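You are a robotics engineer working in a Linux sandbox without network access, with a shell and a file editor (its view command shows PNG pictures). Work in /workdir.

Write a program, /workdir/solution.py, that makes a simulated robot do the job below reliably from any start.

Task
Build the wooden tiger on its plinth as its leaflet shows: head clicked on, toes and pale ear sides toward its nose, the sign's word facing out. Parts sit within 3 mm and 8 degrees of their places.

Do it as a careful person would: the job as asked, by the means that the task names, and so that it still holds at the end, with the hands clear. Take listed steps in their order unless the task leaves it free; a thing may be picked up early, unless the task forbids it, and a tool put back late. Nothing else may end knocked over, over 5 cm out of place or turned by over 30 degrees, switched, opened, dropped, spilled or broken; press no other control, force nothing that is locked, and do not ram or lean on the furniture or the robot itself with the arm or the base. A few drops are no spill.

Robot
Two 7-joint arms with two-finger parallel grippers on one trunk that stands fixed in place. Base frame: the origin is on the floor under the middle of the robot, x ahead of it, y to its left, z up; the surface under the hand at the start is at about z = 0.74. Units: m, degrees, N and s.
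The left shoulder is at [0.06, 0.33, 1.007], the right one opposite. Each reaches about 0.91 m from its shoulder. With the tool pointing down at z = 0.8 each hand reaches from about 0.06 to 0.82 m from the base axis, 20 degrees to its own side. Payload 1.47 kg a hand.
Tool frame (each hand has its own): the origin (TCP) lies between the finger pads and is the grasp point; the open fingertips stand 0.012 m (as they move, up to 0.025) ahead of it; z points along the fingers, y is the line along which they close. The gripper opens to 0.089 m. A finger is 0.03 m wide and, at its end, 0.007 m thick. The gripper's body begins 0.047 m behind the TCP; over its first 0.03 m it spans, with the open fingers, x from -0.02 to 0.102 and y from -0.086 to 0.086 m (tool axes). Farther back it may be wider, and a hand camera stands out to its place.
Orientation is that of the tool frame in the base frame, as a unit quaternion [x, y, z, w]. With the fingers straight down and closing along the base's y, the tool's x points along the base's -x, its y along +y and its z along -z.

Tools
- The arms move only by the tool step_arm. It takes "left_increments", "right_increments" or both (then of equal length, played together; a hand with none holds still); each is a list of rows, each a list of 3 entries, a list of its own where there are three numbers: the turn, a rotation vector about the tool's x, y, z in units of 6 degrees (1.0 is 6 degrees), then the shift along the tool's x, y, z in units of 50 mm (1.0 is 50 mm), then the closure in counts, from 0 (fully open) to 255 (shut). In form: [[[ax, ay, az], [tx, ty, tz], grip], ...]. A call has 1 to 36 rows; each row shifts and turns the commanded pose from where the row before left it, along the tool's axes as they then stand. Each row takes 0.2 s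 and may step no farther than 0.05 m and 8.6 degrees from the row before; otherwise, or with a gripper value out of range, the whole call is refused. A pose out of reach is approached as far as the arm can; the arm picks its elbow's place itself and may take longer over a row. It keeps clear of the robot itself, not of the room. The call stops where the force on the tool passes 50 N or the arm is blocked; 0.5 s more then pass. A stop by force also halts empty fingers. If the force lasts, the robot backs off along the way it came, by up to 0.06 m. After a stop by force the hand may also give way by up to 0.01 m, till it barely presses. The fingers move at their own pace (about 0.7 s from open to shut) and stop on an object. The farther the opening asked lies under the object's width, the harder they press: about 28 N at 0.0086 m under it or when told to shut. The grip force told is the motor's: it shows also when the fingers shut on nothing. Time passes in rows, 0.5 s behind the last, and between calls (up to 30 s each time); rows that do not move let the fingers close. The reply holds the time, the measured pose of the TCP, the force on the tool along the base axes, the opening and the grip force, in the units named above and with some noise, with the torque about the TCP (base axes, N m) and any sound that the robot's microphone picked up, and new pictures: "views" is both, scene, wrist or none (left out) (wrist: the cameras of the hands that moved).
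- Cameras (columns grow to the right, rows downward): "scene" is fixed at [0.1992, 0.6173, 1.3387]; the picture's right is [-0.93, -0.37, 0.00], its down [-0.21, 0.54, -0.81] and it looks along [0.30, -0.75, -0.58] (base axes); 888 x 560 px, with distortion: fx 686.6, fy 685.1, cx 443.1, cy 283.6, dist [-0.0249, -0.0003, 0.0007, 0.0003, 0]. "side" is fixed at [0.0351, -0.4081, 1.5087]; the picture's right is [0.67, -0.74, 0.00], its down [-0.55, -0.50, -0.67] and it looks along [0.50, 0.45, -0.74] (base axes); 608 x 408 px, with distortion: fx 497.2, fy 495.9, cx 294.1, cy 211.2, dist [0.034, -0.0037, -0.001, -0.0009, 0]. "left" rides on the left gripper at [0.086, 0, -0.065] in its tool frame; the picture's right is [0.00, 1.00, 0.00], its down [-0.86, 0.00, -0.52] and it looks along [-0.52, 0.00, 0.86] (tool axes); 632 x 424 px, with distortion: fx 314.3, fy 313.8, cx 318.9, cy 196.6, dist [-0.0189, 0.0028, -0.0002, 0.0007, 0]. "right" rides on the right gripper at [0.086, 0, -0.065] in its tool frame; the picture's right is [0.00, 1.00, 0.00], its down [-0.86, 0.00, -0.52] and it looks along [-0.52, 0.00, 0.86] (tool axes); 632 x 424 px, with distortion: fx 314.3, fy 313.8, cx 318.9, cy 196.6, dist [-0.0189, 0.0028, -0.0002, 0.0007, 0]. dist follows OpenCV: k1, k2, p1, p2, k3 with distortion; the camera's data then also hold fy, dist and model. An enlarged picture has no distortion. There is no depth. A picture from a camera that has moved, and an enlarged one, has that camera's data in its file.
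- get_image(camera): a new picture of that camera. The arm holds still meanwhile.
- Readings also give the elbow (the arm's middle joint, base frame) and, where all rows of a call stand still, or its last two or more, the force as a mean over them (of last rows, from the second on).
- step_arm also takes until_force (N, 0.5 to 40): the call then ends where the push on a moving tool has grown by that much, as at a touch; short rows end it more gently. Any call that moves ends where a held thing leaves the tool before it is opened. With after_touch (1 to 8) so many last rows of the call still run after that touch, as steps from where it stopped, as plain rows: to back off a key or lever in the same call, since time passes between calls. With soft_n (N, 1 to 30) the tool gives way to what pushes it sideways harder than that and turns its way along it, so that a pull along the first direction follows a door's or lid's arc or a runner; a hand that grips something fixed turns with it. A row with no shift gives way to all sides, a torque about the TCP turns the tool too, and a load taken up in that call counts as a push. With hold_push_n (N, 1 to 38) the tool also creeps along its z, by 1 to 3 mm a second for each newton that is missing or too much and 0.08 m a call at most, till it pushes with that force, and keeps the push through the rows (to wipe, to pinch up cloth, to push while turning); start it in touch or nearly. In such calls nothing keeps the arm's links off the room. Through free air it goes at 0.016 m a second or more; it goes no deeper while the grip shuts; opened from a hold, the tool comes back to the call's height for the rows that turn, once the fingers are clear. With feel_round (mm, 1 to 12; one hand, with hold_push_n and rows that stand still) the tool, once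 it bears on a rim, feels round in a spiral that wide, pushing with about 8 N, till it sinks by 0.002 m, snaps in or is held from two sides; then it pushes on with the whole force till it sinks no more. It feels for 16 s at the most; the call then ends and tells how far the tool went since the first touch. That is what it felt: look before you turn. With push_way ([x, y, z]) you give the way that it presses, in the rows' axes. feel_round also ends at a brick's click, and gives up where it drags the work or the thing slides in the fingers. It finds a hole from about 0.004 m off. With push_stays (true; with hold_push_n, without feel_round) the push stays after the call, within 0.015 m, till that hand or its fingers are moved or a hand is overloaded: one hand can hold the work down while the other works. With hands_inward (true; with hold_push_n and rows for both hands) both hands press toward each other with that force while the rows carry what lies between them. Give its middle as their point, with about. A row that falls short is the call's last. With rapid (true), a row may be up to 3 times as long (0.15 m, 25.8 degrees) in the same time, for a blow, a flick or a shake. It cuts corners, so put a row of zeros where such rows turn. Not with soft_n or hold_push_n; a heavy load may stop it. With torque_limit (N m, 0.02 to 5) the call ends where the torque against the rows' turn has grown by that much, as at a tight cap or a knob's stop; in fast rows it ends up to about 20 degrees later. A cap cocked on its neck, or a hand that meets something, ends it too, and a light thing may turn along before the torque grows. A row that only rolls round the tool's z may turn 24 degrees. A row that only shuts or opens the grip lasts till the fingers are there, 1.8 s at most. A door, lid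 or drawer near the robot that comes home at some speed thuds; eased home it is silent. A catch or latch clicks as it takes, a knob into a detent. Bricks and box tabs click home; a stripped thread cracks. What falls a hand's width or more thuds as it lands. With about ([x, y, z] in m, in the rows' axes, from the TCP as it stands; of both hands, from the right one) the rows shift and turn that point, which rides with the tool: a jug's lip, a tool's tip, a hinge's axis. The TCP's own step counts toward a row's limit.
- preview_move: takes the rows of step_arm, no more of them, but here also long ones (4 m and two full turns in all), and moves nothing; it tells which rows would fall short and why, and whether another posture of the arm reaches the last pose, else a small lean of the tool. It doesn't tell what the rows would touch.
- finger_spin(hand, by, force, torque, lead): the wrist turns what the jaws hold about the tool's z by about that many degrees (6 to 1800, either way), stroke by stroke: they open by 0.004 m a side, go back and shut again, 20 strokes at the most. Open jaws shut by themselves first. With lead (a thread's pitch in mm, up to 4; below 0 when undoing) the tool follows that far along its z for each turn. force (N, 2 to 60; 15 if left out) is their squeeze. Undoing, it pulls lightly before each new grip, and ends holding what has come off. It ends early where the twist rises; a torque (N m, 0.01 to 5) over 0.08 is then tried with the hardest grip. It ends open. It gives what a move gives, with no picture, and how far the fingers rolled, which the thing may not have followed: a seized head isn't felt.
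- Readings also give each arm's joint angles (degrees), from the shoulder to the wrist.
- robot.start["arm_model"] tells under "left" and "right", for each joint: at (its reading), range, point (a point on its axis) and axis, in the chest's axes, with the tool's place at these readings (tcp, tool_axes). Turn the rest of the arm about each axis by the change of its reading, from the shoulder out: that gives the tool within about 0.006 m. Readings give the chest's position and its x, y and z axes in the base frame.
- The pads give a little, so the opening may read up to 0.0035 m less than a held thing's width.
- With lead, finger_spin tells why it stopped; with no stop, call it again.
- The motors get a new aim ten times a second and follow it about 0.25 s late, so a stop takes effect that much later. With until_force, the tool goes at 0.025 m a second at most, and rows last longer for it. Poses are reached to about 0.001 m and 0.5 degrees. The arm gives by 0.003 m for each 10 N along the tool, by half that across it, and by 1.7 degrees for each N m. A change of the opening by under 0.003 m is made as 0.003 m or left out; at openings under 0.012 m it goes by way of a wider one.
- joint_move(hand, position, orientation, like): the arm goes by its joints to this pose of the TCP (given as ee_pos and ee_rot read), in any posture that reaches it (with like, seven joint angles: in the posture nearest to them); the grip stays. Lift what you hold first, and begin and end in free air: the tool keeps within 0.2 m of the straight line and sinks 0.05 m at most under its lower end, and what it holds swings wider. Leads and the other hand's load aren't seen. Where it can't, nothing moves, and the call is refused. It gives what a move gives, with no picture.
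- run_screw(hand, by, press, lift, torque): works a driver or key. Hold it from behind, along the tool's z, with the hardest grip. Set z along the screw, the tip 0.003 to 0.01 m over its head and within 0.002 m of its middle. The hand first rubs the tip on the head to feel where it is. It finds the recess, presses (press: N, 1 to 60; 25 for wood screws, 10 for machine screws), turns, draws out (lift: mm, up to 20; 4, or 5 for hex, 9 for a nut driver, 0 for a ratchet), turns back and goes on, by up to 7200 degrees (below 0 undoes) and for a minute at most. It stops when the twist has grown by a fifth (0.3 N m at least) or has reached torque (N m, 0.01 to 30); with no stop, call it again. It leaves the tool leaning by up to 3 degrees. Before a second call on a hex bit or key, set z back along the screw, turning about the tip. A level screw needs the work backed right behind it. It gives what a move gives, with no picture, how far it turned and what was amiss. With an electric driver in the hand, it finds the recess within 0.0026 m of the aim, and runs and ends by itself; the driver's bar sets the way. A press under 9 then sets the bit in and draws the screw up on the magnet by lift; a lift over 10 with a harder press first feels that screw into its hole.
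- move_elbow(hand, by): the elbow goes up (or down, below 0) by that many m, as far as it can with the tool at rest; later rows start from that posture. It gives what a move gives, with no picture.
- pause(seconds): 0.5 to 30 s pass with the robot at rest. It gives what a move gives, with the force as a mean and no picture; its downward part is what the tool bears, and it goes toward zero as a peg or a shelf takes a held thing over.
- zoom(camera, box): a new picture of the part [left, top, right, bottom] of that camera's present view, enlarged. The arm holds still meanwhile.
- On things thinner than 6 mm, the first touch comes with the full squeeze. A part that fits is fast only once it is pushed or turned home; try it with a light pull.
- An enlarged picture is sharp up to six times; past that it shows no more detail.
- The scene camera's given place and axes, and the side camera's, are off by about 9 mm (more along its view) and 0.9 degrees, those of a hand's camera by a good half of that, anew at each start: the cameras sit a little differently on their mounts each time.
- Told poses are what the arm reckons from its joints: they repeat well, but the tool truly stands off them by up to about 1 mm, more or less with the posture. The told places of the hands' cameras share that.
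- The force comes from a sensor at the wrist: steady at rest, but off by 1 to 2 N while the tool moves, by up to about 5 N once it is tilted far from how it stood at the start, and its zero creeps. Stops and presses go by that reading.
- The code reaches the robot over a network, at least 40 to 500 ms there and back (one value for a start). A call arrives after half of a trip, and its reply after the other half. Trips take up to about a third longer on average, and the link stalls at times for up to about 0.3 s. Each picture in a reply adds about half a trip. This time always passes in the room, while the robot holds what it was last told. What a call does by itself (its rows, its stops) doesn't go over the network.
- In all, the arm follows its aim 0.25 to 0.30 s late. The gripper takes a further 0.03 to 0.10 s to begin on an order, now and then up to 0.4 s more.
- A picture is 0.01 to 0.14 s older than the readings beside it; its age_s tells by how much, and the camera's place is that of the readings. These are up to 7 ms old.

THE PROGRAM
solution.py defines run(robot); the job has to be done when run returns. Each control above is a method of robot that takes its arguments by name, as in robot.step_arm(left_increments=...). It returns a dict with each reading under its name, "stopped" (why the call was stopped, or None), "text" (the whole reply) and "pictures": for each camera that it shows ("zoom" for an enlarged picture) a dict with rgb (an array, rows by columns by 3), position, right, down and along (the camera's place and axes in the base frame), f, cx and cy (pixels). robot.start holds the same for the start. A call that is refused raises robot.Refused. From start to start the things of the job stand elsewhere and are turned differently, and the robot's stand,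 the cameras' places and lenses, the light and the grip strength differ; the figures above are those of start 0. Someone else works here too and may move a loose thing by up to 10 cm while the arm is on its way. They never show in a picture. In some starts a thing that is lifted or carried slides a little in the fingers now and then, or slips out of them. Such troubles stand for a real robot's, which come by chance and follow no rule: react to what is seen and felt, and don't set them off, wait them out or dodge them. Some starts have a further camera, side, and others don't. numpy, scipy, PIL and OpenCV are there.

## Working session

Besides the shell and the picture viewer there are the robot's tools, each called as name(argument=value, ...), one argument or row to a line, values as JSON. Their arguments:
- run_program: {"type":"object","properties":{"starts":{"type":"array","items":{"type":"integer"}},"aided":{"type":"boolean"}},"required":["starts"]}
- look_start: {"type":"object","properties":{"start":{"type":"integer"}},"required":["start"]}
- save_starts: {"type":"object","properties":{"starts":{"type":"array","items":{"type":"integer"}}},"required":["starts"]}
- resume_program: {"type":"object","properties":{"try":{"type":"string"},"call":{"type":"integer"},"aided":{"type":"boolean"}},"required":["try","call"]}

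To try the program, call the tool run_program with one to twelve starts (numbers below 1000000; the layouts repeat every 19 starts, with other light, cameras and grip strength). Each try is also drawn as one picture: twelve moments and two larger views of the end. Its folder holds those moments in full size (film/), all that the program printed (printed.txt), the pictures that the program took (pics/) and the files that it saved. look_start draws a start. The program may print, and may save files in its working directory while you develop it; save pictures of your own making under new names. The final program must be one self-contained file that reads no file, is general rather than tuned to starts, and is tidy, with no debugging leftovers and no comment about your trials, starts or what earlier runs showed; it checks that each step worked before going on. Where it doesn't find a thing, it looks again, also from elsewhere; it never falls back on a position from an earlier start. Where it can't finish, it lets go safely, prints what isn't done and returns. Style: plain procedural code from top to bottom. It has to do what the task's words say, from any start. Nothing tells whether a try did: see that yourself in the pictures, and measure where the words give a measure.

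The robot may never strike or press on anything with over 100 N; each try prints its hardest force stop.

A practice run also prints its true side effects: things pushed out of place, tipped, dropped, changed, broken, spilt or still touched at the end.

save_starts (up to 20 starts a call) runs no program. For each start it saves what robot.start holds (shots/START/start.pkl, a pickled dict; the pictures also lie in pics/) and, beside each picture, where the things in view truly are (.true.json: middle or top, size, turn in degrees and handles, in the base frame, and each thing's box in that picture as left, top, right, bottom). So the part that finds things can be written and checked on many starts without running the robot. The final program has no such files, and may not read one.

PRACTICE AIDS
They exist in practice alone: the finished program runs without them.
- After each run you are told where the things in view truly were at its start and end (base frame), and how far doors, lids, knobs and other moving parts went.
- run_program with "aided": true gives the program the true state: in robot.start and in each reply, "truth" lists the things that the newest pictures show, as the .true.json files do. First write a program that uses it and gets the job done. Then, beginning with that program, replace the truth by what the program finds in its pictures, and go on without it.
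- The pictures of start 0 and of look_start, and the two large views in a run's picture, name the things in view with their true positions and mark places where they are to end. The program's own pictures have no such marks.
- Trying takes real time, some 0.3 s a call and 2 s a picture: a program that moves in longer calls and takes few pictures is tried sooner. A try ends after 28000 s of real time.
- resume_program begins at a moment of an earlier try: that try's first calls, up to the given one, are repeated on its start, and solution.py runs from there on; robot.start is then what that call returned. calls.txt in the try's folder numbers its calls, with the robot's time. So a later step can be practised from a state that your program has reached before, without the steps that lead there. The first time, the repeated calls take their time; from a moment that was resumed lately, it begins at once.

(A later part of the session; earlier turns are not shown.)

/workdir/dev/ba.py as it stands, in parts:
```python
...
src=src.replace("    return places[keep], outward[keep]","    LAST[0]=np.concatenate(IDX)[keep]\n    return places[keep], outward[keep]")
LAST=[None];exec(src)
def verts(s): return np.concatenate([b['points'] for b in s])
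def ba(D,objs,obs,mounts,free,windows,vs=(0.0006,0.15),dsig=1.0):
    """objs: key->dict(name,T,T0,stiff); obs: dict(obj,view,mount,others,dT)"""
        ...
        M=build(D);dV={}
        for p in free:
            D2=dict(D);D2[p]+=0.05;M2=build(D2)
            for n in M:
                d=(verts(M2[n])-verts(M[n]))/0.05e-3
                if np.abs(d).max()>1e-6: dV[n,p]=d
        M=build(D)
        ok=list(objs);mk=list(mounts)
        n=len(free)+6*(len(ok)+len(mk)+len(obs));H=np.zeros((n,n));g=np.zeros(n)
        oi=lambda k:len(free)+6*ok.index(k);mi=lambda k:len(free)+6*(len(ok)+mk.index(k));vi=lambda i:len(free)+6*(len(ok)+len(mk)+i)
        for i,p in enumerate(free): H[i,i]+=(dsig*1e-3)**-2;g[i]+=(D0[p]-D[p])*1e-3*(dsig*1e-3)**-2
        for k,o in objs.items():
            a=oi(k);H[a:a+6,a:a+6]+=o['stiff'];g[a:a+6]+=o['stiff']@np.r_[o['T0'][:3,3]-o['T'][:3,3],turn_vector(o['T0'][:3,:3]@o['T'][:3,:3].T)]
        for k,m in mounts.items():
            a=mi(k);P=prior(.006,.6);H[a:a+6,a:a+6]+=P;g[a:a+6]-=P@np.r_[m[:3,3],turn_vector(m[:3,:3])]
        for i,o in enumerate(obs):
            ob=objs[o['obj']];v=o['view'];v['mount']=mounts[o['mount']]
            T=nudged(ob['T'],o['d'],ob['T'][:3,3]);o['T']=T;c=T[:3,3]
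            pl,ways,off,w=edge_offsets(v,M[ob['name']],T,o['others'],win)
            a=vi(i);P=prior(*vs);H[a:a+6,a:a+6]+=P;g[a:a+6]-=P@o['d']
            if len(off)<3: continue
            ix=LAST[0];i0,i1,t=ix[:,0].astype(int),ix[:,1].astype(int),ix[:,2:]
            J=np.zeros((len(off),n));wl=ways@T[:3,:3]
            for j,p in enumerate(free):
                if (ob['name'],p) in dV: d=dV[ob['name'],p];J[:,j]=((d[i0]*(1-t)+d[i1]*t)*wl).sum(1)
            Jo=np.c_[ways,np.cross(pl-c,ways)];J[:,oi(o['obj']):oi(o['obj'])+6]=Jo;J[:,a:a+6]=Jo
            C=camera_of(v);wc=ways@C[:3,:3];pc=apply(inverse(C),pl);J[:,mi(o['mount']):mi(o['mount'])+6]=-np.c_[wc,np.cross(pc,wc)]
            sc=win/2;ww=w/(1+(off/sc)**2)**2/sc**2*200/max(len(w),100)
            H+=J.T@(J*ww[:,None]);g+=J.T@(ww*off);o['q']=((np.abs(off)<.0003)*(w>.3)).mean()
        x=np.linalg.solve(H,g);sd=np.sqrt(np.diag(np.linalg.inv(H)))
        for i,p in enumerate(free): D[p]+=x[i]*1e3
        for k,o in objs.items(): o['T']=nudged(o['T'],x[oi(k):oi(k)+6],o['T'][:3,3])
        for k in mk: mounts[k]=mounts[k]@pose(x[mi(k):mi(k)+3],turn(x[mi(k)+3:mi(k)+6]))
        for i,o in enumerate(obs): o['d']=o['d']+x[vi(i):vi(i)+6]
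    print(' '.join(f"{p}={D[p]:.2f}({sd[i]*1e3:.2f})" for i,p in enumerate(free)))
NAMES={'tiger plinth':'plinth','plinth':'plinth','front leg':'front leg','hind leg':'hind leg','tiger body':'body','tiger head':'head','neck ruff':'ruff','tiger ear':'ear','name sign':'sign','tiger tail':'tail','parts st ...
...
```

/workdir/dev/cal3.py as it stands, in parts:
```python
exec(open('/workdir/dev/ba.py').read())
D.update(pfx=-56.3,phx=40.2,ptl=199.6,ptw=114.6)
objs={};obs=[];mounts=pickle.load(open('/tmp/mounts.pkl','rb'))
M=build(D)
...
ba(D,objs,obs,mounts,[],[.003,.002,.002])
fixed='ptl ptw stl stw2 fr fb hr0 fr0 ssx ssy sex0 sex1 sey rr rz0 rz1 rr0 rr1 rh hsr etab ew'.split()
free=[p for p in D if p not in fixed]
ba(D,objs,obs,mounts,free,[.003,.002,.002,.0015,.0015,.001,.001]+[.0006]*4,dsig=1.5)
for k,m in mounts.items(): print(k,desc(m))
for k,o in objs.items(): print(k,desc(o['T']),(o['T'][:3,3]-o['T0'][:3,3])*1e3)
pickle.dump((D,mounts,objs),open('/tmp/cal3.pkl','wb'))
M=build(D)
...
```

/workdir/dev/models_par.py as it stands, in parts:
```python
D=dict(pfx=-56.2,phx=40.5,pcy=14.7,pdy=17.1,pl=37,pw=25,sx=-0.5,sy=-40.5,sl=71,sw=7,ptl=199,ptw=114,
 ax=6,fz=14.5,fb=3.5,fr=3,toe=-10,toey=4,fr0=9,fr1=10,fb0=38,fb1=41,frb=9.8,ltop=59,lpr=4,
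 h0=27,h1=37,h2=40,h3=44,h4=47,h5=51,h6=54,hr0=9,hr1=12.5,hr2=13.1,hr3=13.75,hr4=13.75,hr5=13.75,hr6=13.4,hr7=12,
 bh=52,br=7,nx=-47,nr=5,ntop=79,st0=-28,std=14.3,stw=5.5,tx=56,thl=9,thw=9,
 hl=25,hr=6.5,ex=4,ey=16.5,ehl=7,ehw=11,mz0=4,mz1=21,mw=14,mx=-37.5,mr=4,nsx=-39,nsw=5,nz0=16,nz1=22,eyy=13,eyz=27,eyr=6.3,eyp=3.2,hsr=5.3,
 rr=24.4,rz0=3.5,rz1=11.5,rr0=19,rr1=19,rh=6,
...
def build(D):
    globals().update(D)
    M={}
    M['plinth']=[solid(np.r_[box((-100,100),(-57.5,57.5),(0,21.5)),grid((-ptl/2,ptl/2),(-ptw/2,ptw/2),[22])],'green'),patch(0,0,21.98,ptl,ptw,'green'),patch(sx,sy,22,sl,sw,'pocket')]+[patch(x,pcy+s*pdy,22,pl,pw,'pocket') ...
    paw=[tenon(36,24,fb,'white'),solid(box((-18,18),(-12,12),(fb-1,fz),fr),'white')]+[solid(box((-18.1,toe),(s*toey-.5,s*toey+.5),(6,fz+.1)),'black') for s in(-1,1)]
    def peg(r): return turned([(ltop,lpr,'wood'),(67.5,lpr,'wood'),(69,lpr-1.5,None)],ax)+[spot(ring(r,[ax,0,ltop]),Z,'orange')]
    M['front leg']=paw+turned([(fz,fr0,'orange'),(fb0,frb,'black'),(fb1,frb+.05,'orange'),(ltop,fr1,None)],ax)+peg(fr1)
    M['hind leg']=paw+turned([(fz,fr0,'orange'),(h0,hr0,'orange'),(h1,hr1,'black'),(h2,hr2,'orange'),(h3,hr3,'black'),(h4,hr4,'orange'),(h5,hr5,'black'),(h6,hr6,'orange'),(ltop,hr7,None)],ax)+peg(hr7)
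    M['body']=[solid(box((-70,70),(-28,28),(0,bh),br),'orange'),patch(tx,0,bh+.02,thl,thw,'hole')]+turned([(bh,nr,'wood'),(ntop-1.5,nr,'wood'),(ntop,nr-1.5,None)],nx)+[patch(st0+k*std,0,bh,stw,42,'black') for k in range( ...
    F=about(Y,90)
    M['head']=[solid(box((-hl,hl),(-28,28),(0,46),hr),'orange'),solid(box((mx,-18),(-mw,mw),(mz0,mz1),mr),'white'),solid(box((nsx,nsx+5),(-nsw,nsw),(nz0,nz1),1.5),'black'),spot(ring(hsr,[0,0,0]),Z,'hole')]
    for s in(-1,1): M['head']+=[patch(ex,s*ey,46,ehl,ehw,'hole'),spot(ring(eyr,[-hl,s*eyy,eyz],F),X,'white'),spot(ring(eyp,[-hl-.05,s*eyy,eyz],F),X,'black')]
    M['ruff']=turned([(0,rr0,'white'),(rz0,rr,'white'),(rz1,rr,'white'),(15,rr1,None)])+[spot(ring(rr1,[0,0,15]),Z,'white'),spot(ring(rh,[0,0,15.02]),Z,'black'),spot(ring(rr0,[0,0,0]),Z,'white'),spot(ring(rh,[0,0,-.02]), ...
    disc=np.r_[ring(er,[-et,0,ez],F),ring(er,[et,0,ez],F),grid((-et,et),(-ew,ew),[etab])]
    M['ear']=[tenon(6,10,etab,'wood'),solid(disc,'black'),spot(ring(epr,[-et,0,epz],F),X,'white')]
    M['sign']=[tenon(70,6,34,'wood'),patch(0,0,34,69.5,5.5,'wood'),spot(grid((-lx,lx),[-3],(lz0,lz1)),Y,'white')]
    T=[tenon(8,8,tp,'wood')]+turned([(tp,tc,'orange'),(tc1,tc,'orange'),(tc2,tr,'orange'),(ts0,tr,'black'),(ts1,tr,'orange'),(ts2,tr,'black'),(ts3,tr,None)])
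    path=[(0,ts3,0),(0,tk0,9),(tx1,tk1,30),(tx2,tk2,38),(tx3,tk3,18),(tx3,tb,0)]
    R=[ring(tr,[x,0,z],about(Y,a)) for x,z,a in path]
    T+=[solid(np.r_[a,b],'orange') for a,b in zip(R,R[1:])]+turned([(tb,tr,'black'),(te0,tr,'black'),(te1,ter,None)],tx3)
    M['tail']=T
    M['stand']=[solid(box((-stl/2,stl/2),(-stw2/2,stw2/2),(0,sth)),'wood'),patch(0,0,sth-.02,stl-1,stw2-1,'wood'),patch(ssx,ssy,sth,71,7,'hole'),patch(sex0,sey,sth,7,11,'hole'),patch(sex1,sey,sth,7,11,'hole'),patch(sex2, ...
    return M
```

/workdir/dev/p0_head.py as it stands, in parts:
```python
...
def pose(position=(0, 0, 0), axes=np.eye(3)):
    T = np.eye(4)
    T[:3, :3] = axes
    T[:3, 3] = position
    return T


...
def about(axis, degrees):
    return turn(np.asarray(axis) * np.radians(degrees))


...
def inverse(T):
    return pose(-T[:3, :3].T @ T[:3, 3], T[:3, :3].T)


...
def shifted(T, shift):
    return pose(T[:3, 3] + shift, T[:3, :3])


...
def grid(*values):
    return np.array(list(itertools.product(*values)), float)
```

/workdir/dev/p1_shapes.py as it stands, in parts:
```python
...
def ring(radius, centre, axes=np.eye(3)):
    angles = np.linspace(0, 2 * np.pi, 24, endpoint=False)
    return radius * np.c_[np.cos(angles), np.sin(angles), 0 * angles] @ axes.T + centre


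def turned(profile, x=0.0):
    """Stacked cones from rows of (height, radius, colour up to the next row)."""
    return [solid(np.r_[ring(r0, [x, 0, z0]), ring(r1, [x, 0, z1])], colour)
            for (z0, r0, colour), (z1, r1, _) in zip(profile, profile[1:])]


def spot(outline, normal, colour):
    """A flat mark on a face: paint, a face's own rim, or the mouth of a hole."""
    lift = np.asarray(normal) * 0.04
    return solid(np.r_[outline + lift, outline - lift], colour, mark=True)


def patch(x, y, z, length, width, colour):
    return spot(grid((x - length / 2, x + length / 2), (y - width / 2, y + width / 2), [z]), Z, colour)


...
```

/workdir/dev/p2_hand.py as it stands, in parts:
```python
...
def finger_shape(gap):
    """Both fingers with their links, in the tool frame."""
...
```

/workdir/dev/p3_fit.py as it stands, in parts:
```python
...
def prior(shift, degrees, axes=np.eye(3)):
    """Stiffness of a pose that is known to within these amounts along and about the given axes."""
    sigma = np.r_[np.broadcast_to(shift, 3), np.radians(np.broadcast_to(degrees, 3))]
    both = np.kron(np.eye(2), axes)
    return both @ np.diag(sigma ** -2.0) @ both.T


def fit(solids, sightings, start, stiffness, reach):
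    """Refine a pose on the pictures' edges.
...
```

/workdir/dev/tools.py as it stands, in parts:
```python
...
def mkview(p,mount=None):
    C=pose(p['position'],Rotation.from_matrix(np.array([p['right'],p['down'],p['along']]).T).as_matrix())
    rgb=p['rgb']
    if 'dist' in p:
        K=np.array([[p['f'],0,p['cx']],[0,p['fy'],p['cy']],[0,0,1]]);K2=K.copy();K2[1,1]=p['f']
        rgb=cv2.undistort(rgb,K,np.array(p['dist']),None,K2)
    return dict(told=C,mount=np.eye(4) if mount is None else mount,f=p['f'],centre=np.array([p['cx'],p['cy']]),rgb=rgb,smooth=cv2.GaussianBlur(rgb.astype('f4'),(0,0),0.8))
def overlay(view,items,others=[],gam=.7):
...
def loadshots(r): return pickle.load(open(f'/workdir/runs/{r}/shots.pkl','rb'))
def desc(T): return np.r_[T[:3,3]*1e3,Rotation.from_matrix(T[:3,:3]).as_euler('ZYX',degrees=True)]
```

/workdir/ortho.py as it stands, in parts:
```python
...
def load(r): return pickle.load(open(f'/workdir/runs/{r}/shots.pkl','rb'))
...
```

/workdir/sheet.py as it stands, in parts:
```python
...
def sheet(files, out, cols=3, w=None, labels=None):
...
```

View /tmp/a.png

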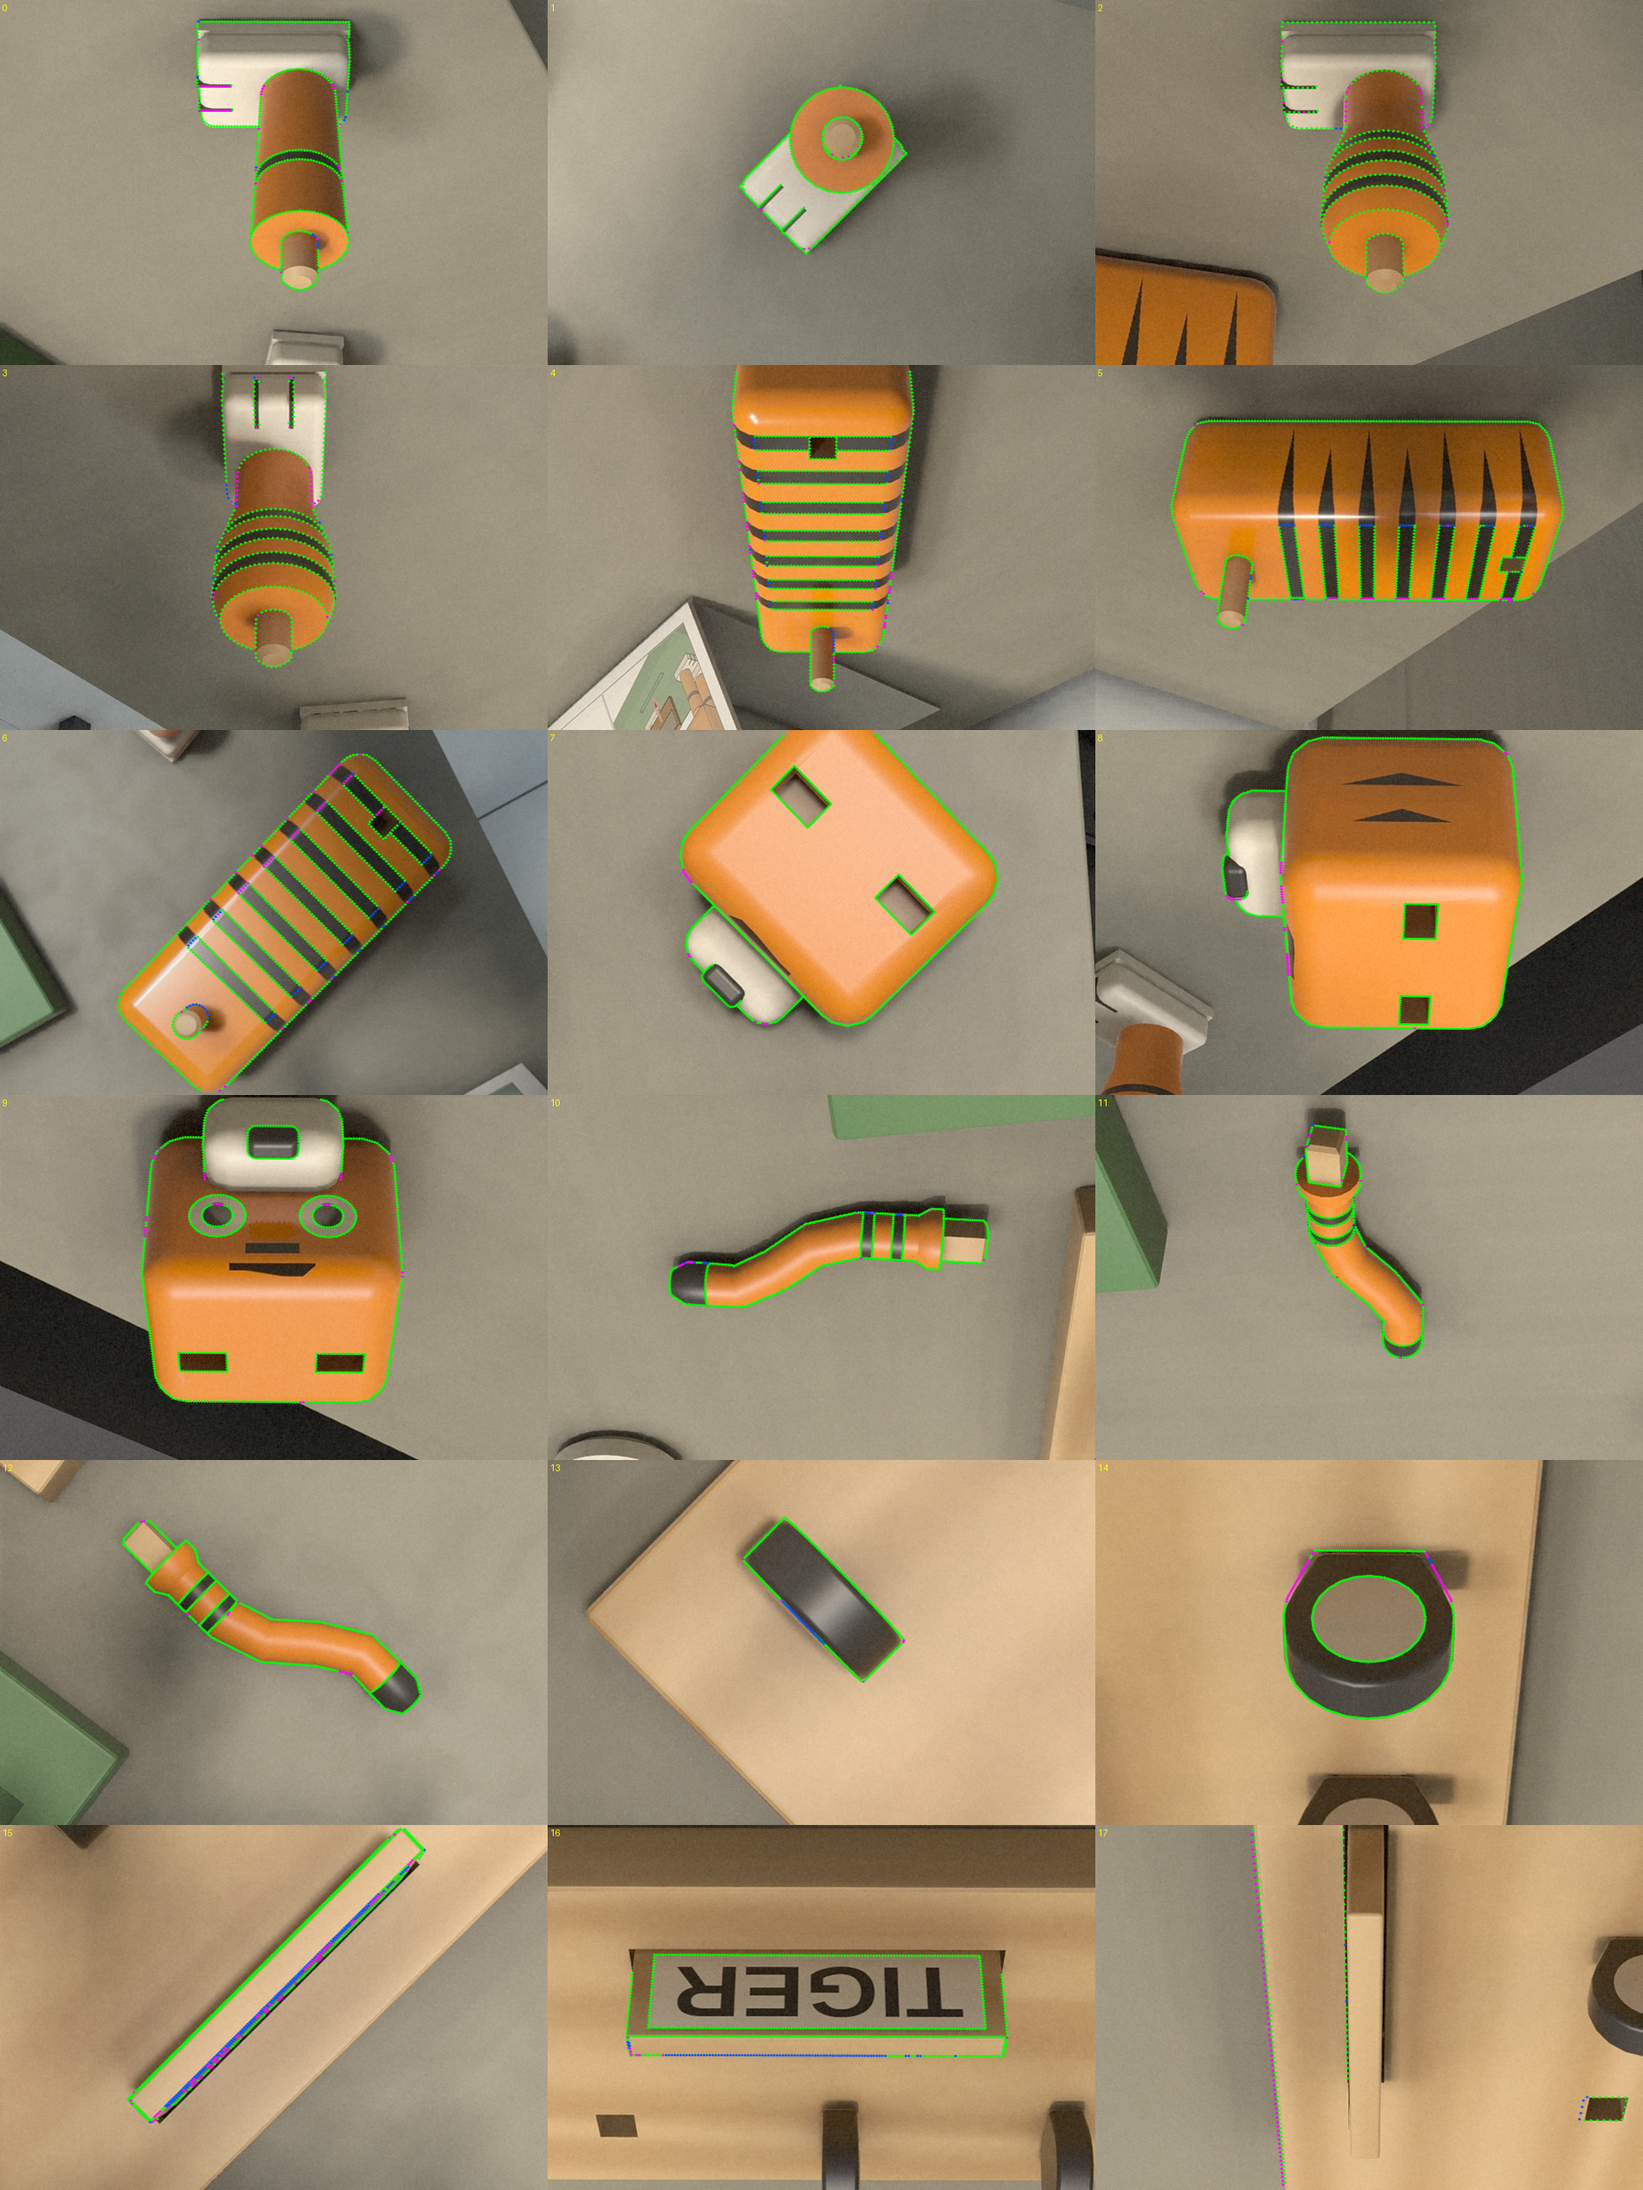

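```bash
cd /workdir; python3 - <<'E'
s=open('dev/models_par.py').read()
s=s.replace("D=dict(","D=dict(ph=22,pch=.6,lh=69,rH=15,fr2=9,")
s=s.replace("box((-100,100),(-57.5,57.5),(0,21.5)),grid((-ptl/2,ptl/2),(-ptw/2,ptw/2),[22])],'green'),patch(0,0,21.98,ptl,ptw,'green'),patch(sx,sy,22,sl,sw,'pocket')]+[patch(x,pcy+s*pdy,22,","box((-100,100),(-57.5,57.5),(0,ph-pch)),grid((pch-100,100-pch),(pch-57.5,57.5-pch),[ph])],'green'),patch(0,0,ph-.02,200-pch,115-pch,'green'),patch(sx,sy,ph,sl,sw,'pocket')]+[patch(x,pcy+s*pdy,ph,")
s=s.replace("(67.5,lpr,'wood'),(69,lpr-1.5,None)","(lh-1.5,lpr,'wood'),(lh,lpr-1.5,None)")
s=s.replace("(15,rr1,None)])+[spot(ring(rr1,[0,0,15]),Z,'white'),spot(ring(rh,[0,0,15.02])","(rH,rr1,None)])+[spot(ring(rr1,[0,0,rH]),Z,'white'),spot(ring(rh,[0,0,rH+.02])")
s=s.replace("M['hind leg']=paw+turned([(fz,fr0","M['hind leg']=paw+turned([(fz,fr2")
open('dev/models_par.py','w').write(s)
s=open('dev/ba.py').read()
s=s.replace("n=len(free)+6*(len(ok)+len(mk)+len(obs));","n=len(free)+6*(len(ok)+len(mk)+len(obs))+len(mk);")
s=s.replace("        for k,m in mounts.items():\n","        for k,m in mounts.items():\n            a=n-len(mk)+mk.index(k);H[a,a]+=FS[0]**-2;g[a]-=FS[0]**-2*FF.setdefault(k,0)\n")
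s=s.replace("v['mount']=mounts[o['mount']]","v['mount']=mounts[o['mount']];v['f']=v.setdefault('f0',v['f'])*(1+FF[o['mount']])")
s=s.replace("            sc=win/2","            J[:,n-len(mk)+mk.index(o['mount'])]=(wc*pc)[:,:2].sum(1)\n            sc=win/2")
s=s.replace("        for k in mk: mounts","        for k in mk: FF[k]+=x[n-len(mk)+mk.index(k)]\n        for k in mk: mounts")
s=s.replace("LAST=[None];","LAST=[None];FS=[1e-6];FF={};")
open('dev/ba.py','w').write(s)
s=open('dev/cal3.py').read()
s=s.replace("D.update(pfx=-56.3,phx=40.2,ptl=199.6,ptw=114.6)","D.update(pickle.load(open('/tmp/cal3.pkl','rb'))[0])").replace("open('/tmp/cal3.pkl','wb')","open('/tmp/cal4.pkl','wb')").replace("mounts=pickle.load(open('/tmp/mounts.pkl','rb'))","mounts=pickle.load(open('/tmp/cal3.pkl','rb'))[1]")
s=s.replace("fixed='ptl ptw stl stw2 fr fb hr0 fr0 ssx ssy sex0 sex1 sey rr rz0 rz1 rr0 rr1 rh hsr etab ew'","fixed='ptl ptw stl stw2 fb ssx ssy sex0 sex1 rr rz0 rz1 rr0 rr1 rh rH hsr etab'")
s=s.replace("ba(D,objs,obs,mounts,free,[.003,.002,.002,.0015,.0015,.001,.001]+[.0006]*4,dsig=1.5)","ba(D,objs,obs,mounts,free,[.0015,.001,.001]+[.0006]*5,dsig=1.5)\nfor k,m in mounts.items(): print(k,desc(m))\nprint([round(o['T'][2,3]*1e3,1) for o in objs.values()])\npickle.dump((dict(D),dict(mounts)),open('/tmp/cal4.pkl','wb'))\nFS[0]=.01;ba(D,objs,obs,mounts,free,[.0006]*5,dsig=1.5);print(FF)\nfor k,m in mounts.items(): print(k,desc(m))\nprint([round(o['T'][2,3]*1e3,1) for o in objs.values()])\nsys.exit()")
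open('dev/cal4.py','w').write(s)
E
python3 dev/cal4.py
cat > dev/cal5.py <<'E'
exec(open('/workdir/dev/ba.py').read())
D1,mounts=pickle.load(open('/tmp/cal4.pkl','rb'));D.update(D1)
M=build(D);objs={};obs=[];mounts={'L':mounts[4],'R':np.eye(4)}
NOM=pose([.086,0,-.065],np.array([[0,1,0],[-.8563,0,-.5165],[-.5165,0,.8563]]).T)
sh=loadshots('005_start4')
G={'hind leg':(6,90,60),'head':(0,0,40),'ruff':(0,0,26),'ear':(0,90,39),'sign':(0,0,41)}
for i,s in enumerate(sh):
    if not s['tag'].startswith(('in ','show ')) or 'body' in s['tag']: continue
    own=s['tag'].startswith('in ');n=NAMES[s['tag'].split(' ',1)[1]]
    v=mkview(s['pic'],mounts['L' if own else 'R'])
    tool=v['told']@inverse(NOM) if own else s['other']
    if own: gap=s['gap']
    oth=[(b,tool) for b in finger_shape(gap)]
    x,yaw,z=G[n]
    if own:
        c=[]
        for a in(0,180):
            H=inverse(pose([x/1e3,0,z/1e3],about(Z,yaw+a)@about(X,180)))
            c.append(fit(M[n],[(v,tool,oth)],H,prior(.002,3),.003))
        H=max(c,key=lambda c:c[1])[0];print(n,[round(q[1],2) for q in c],desc(inverse(H)))
    if not own:
        T,q=fit(M[n],[(v,np.eye(4),[(b,shifted(t,[0,0,-.005])) for b,t in oth])],shifted(tool@H,[0,0,-.005]),prior(.005,1),.008)
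        dd=T[:3,3]-(tool@H)[:3,3];print('  show',dd*1e3,q);oth=[(b,shifted(t,dd)) for b,t in oth]
    else: T=tool@H
    objs[i]=dict(name=n,T=T,T0=T,stiff=prior(.003,1))
    obs.append(dict(obj=i,view=v,mount='L' if own else 'R',others=oth,d=np.zeros(6)))
ba(D,objs,obs,mounts,'rz0 rz1 rr0 rr1 rh rH hsr etab ew fb'.split(),[.002,.0015,.001,.001]+[.0006]*4,dsig=1.5)
M=build(D)
sheet([overlay(o['view'],[(M[objs[o['obj']]['name']],o['T'])],o['others'],.5) for o in obs],'/tmp/a.png',4,474)
E
python3 dev/cal5.py
```

```text
ph=20.91(0.08) pch=0.50(0.08) lh=69.02(0.09) fr2=9.49(0.04) pfx=-56.22(0.05) phx=40.03(0.04) pcy=14.93(0.02) pdy=17.06(0.02) pl=37.13(0.04) pw=25.14(0.03) sx=-0.06(0.07) sy=-40.24(0.03) sl=71.22(0.12) sw=7.04(0.04) ax=6.01(0.03) fz=14.00(0.05) fr=3.02(0.08) toe=-9.99(0.12) toey=4.00(0.03) fr0=9.39(0.03) fr1=10.87(0.02) fb0=39.82(0.08) fb1=42.58(0.08) frb=9.91(0.04) ltop=57.99(0.07) lpr=4.00(0.02) h0=26.11(0.42) h1=35.92(0.16) h2=38.88(0.13) h3=42.99(0.11) h4=45.85(0.11) h5=49.98(0.11) h6=52.90(0.08) hr0=9.37(0.10) hr1=12.43(0.12) hr2=13.35(0.09) hr3=13.75(0.07) hr4=13.89(0.07) hr5=14.03(0.06) hr6=13.86(0.03) hr7=12.07(0.02) bh=52.18(0.14) br=8.84(0.14) nx=-48.13(0.10) nr=4.96(0.05) ntop=79.23(0.18) st0=-28.05(0.07) std=14.02(0.02) stw=5.45(0.03) tx=54.36(0.11) thl=8.87(0.17) thw=8.26(0.20) hl=25.00(0.03) hr=7.73(0.06) ex=4.05(0.04) ey=15.52(0.04) ehl=6.83(0.06) ehw=10.85(0.07) mz0=4.14(0.19) mz1=21.80(0.19) mw=15.01(0.06) mx=-38.93(0.10) mr=5.73(0.23) nsx=-39.97(0.08) nsw=5.33(0.08) nz0=16.71(0.18) nz1=22.77(0.16) eyy=11.80(0.06) eyz=28.64(0.10) eyr=6.02(0.05) eyp=3.30(0.07) er=11.31(0.03) ez=22.64(0.08) et=3.86(0.02) ew=7.24(0.13) epr=7.55(0.03) epz=23.13(0.07) lx=31.12(0.06) lz0=14.34(0.10) lz1=32.19(0.06) tp=11.99(0.06) tc=7.94(0.04) tc1=15.24(0.18) tc2=18.37(0.22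) tr=6.02(0.02) ts0=22.04(0.07) ts1=25.04(0.07) ts2=30.04(0.08) ts3=33.06(0.08) tk0=33.85(0.12) tk1=46.08(0.19) tx1=4.06(0.12) tk2=56.49(0.29) tx2=13.35(0.22) tk3=67.23(0.17) tx3=20.04(0.11) tb=76.06(0.13) te0=82.56(0.19) te1=86.60(0.16) ter=3.75(0.13) sth=15.84(0.09) sex2=44.78(0.13) sey=25.45(0.12) shl=8.39(0.14) shw=8.40(0.17)
4 [ 0.42  0.4  -0.31 -0.24 -0.08 -1.05]
5 [-2.88 -2.26 -9.15  0.59 -0.21  0.28]
[np.float64(740.3), np.float64(739.9), np.float64(740.0), np.float64(739.7), np.float64(740.0), np.float64(749.5), np.float64(746.3), np.float64(740.4), np.float64(743.8), np.float64(739.6), np.float64(739.8), np.float64(739.5), np.float64(739.7), np.float64(749.1), np.float64(745.4), np.float64(740.8), np.float64(743.7), np.float64(740.1)]
ph=20.83(0.08) pch=0.46(0.08) lh=69.02(0.09) fr2=9.49(0.04) pfx=-56.17(0.04) phx=40.07(0.04) pcy=14.96(0.02) pdy=17.06(0.02) pl=37.13(0.04) pw=25.13(0.03) sx=-0.01(0.06) sy=-40.21(0.03) sl=71.22(0.12) sw=7.04(0.04) ax=6.01(0.03) fz=14.00(0.05) fr=3.03(0.08) toe=-9.99(0.12) toey=4.00(0.03) fr0=9.39(0.03) fr1=10.87(0.02) fb0=39.82(0.08) fb1=42.58(0.08) frb=9.91(0.04) ltop=57.99(0.07) lpr=4.00(0.02) h0=26.19(0.42) h1=35.93(0.16) h2=38.88(0.13) h3=42.99(0.11) h4=45.85(0.11) h5=50.00(0.10) h6=52.89(0.08) hr0=9.38(0.10) hr1=12.44(0.12) hr2=13.34(0.09) hr3=13.75(0.07) hr4=13.89(0.07) hr5=14.05(0.06) hr6=13.84(0.03) hr7=12.07(0.02) bh=52.17(0.14) br=8.84(0.14) nx=-48.11(0.10) nr=4.96(0.05) ntop=79.22(0.18) st0=-28.04(0.07) std=14.02(0.02) stw=5.45(0.03) tx=54.35(0.11) thl=8.86(0.17) thw=8.26(0.20) hl=25.00(0.03) hr=7.73(0.06) ex=4.05(0.04) ey=15.52(0.04) ehl=6.83(0.06) ehw=10.84(0.07) mz0=4.14(0.19) mz1=21.80(0.19) mw=15.01(0.06) mx=-38.93(0.10) mr=5.73(0.23) nsx=-39.97(0.08) nsw=5.33(0.08) nz0=16.72(0.18) nz1=22.78(0.16) eyy=11.80(0.06)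 eyz=28.64(0.10) eyr=6.02(0.05) eyp=3.29(0.07) er=11.31(0.03) ez=22.62(0.08) et=3.87(0.02) ew=7.25(0.13) epr=7.54(0.03) epz=23.12(0.07) lx=31.12(0.06) lz0=14.35(0.09) lz1=32.19(0.06) tp=11.99(0.06) tc=7.94(0.04) tc1=15.24(0.18) tc2=18.36(0.22) tr=6.02(0.02) ts0=22.03(0.07) ts1=25.03(0.07) ts2=30.03(0.08) ts3=33.05(0.08) tk0=33.84(0.12) tk1=46.09(0.20) tx1=4.07(0.13) tk2=56.38(0.30) tx2=13.29(0.22) tk3=67.21(0.16) tx3=20.04(0.11) tb=76.04(0.13) te0=82.56(0.19) te1=86.58(0.16) ter=3.75(0.13) sth=15.82(0.09) sex2=44.79(0.14) sey=25.49(0.12) shl=8.38(0.14) shw=8.32(0.18)
{4: np.float64(-0.0007408154813980409), 5: np.float64(-0.005072076970357492)}
4 [ 0.47  0.35 -0.1  -0.23 -0.09 -1.06]
5 [-2.9  -2.36 -7.76  0.58 -0.21  0.26]
[np.float64(740.4), np.float64(739.9), np.float64(740.0), np.float64(739.7), np.float64(739.9), np.float64(749.5), np.float64(746.3), np.float64(740.4), np.float64(743.8), np.float64(739.6), np.float64(739.8), np.float64(739.5), np.float64(739.7), np.float64(749.1), np.float64(745.4), np.float64(741.0), np.float64(743.6), np.float64(740.2)]
hind leg [np.float64(0.73), np.float64(0.84)] [   5.51    0.     60.24  -90.06    0.   -178.56]
  show [-3.06  6.39 -4.35] 0.945282433480951
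  show [-2.01  7.58 -4.81] 0.9551917847314231
  show [-2.23  8.45 -0.46] 0.8825007825681637
head [np.float64(0.54), np.float64(0.9)] [   1.19    0.23   41.26 -179.82   -0.23  179.87]
  show [-2.73  8.22 -5.04] 0.981785316285391
  show [-2.37  8.48 -5.  ] 1.0
  show [-2.    9.31 -5.48] 0.9858555343006211
ruff [np.float64(0.47), np.float64(0.46)] [  -2.1    -0.98   25.07   -0.04   -0.33 -177.54]
  show [-3.48  5.82 -1.85] 0.49524873638068473
  show [-3.    0.96 -5.46] 0.8318068633364609
  show [-2.33  1.03 -4.52] 0.49970358633550327
ear [np.float64(0.98), np.float64(0.98)] [   0.34    1.5    39.2    90.2     2.68 -179.84]
  show [-2.87  4.29 -4.05] 0.9305555555555556
  show [-2.38  5.8  -4.02] 0.9031124646109415
  show [-1.2  -5.26 -9.34] 0.7491894144125263
sign [np.float64(0.86), np.float64(0.86)] [   0.1     0.27   41.13  179.84   -0.32 -179.7 ]
  show [-2.98  8.94 -4.34] 0.9590073066214893
  show [-2.63  6.75 -4.19] 1.0
  show [-2.15  3.43 -4.78] 0.9775876223800465
rz0=3.80(0.23) rz1=10.88(0.21) rr0=19.90(0.05) rr1=19.94(0.10) rh=6.45(0.06) rH=14.83(0.10) hsr=5.61(0.05) etab=11.08(0.07) ew=6.89(0.10) fb=3.87(0.25)
```

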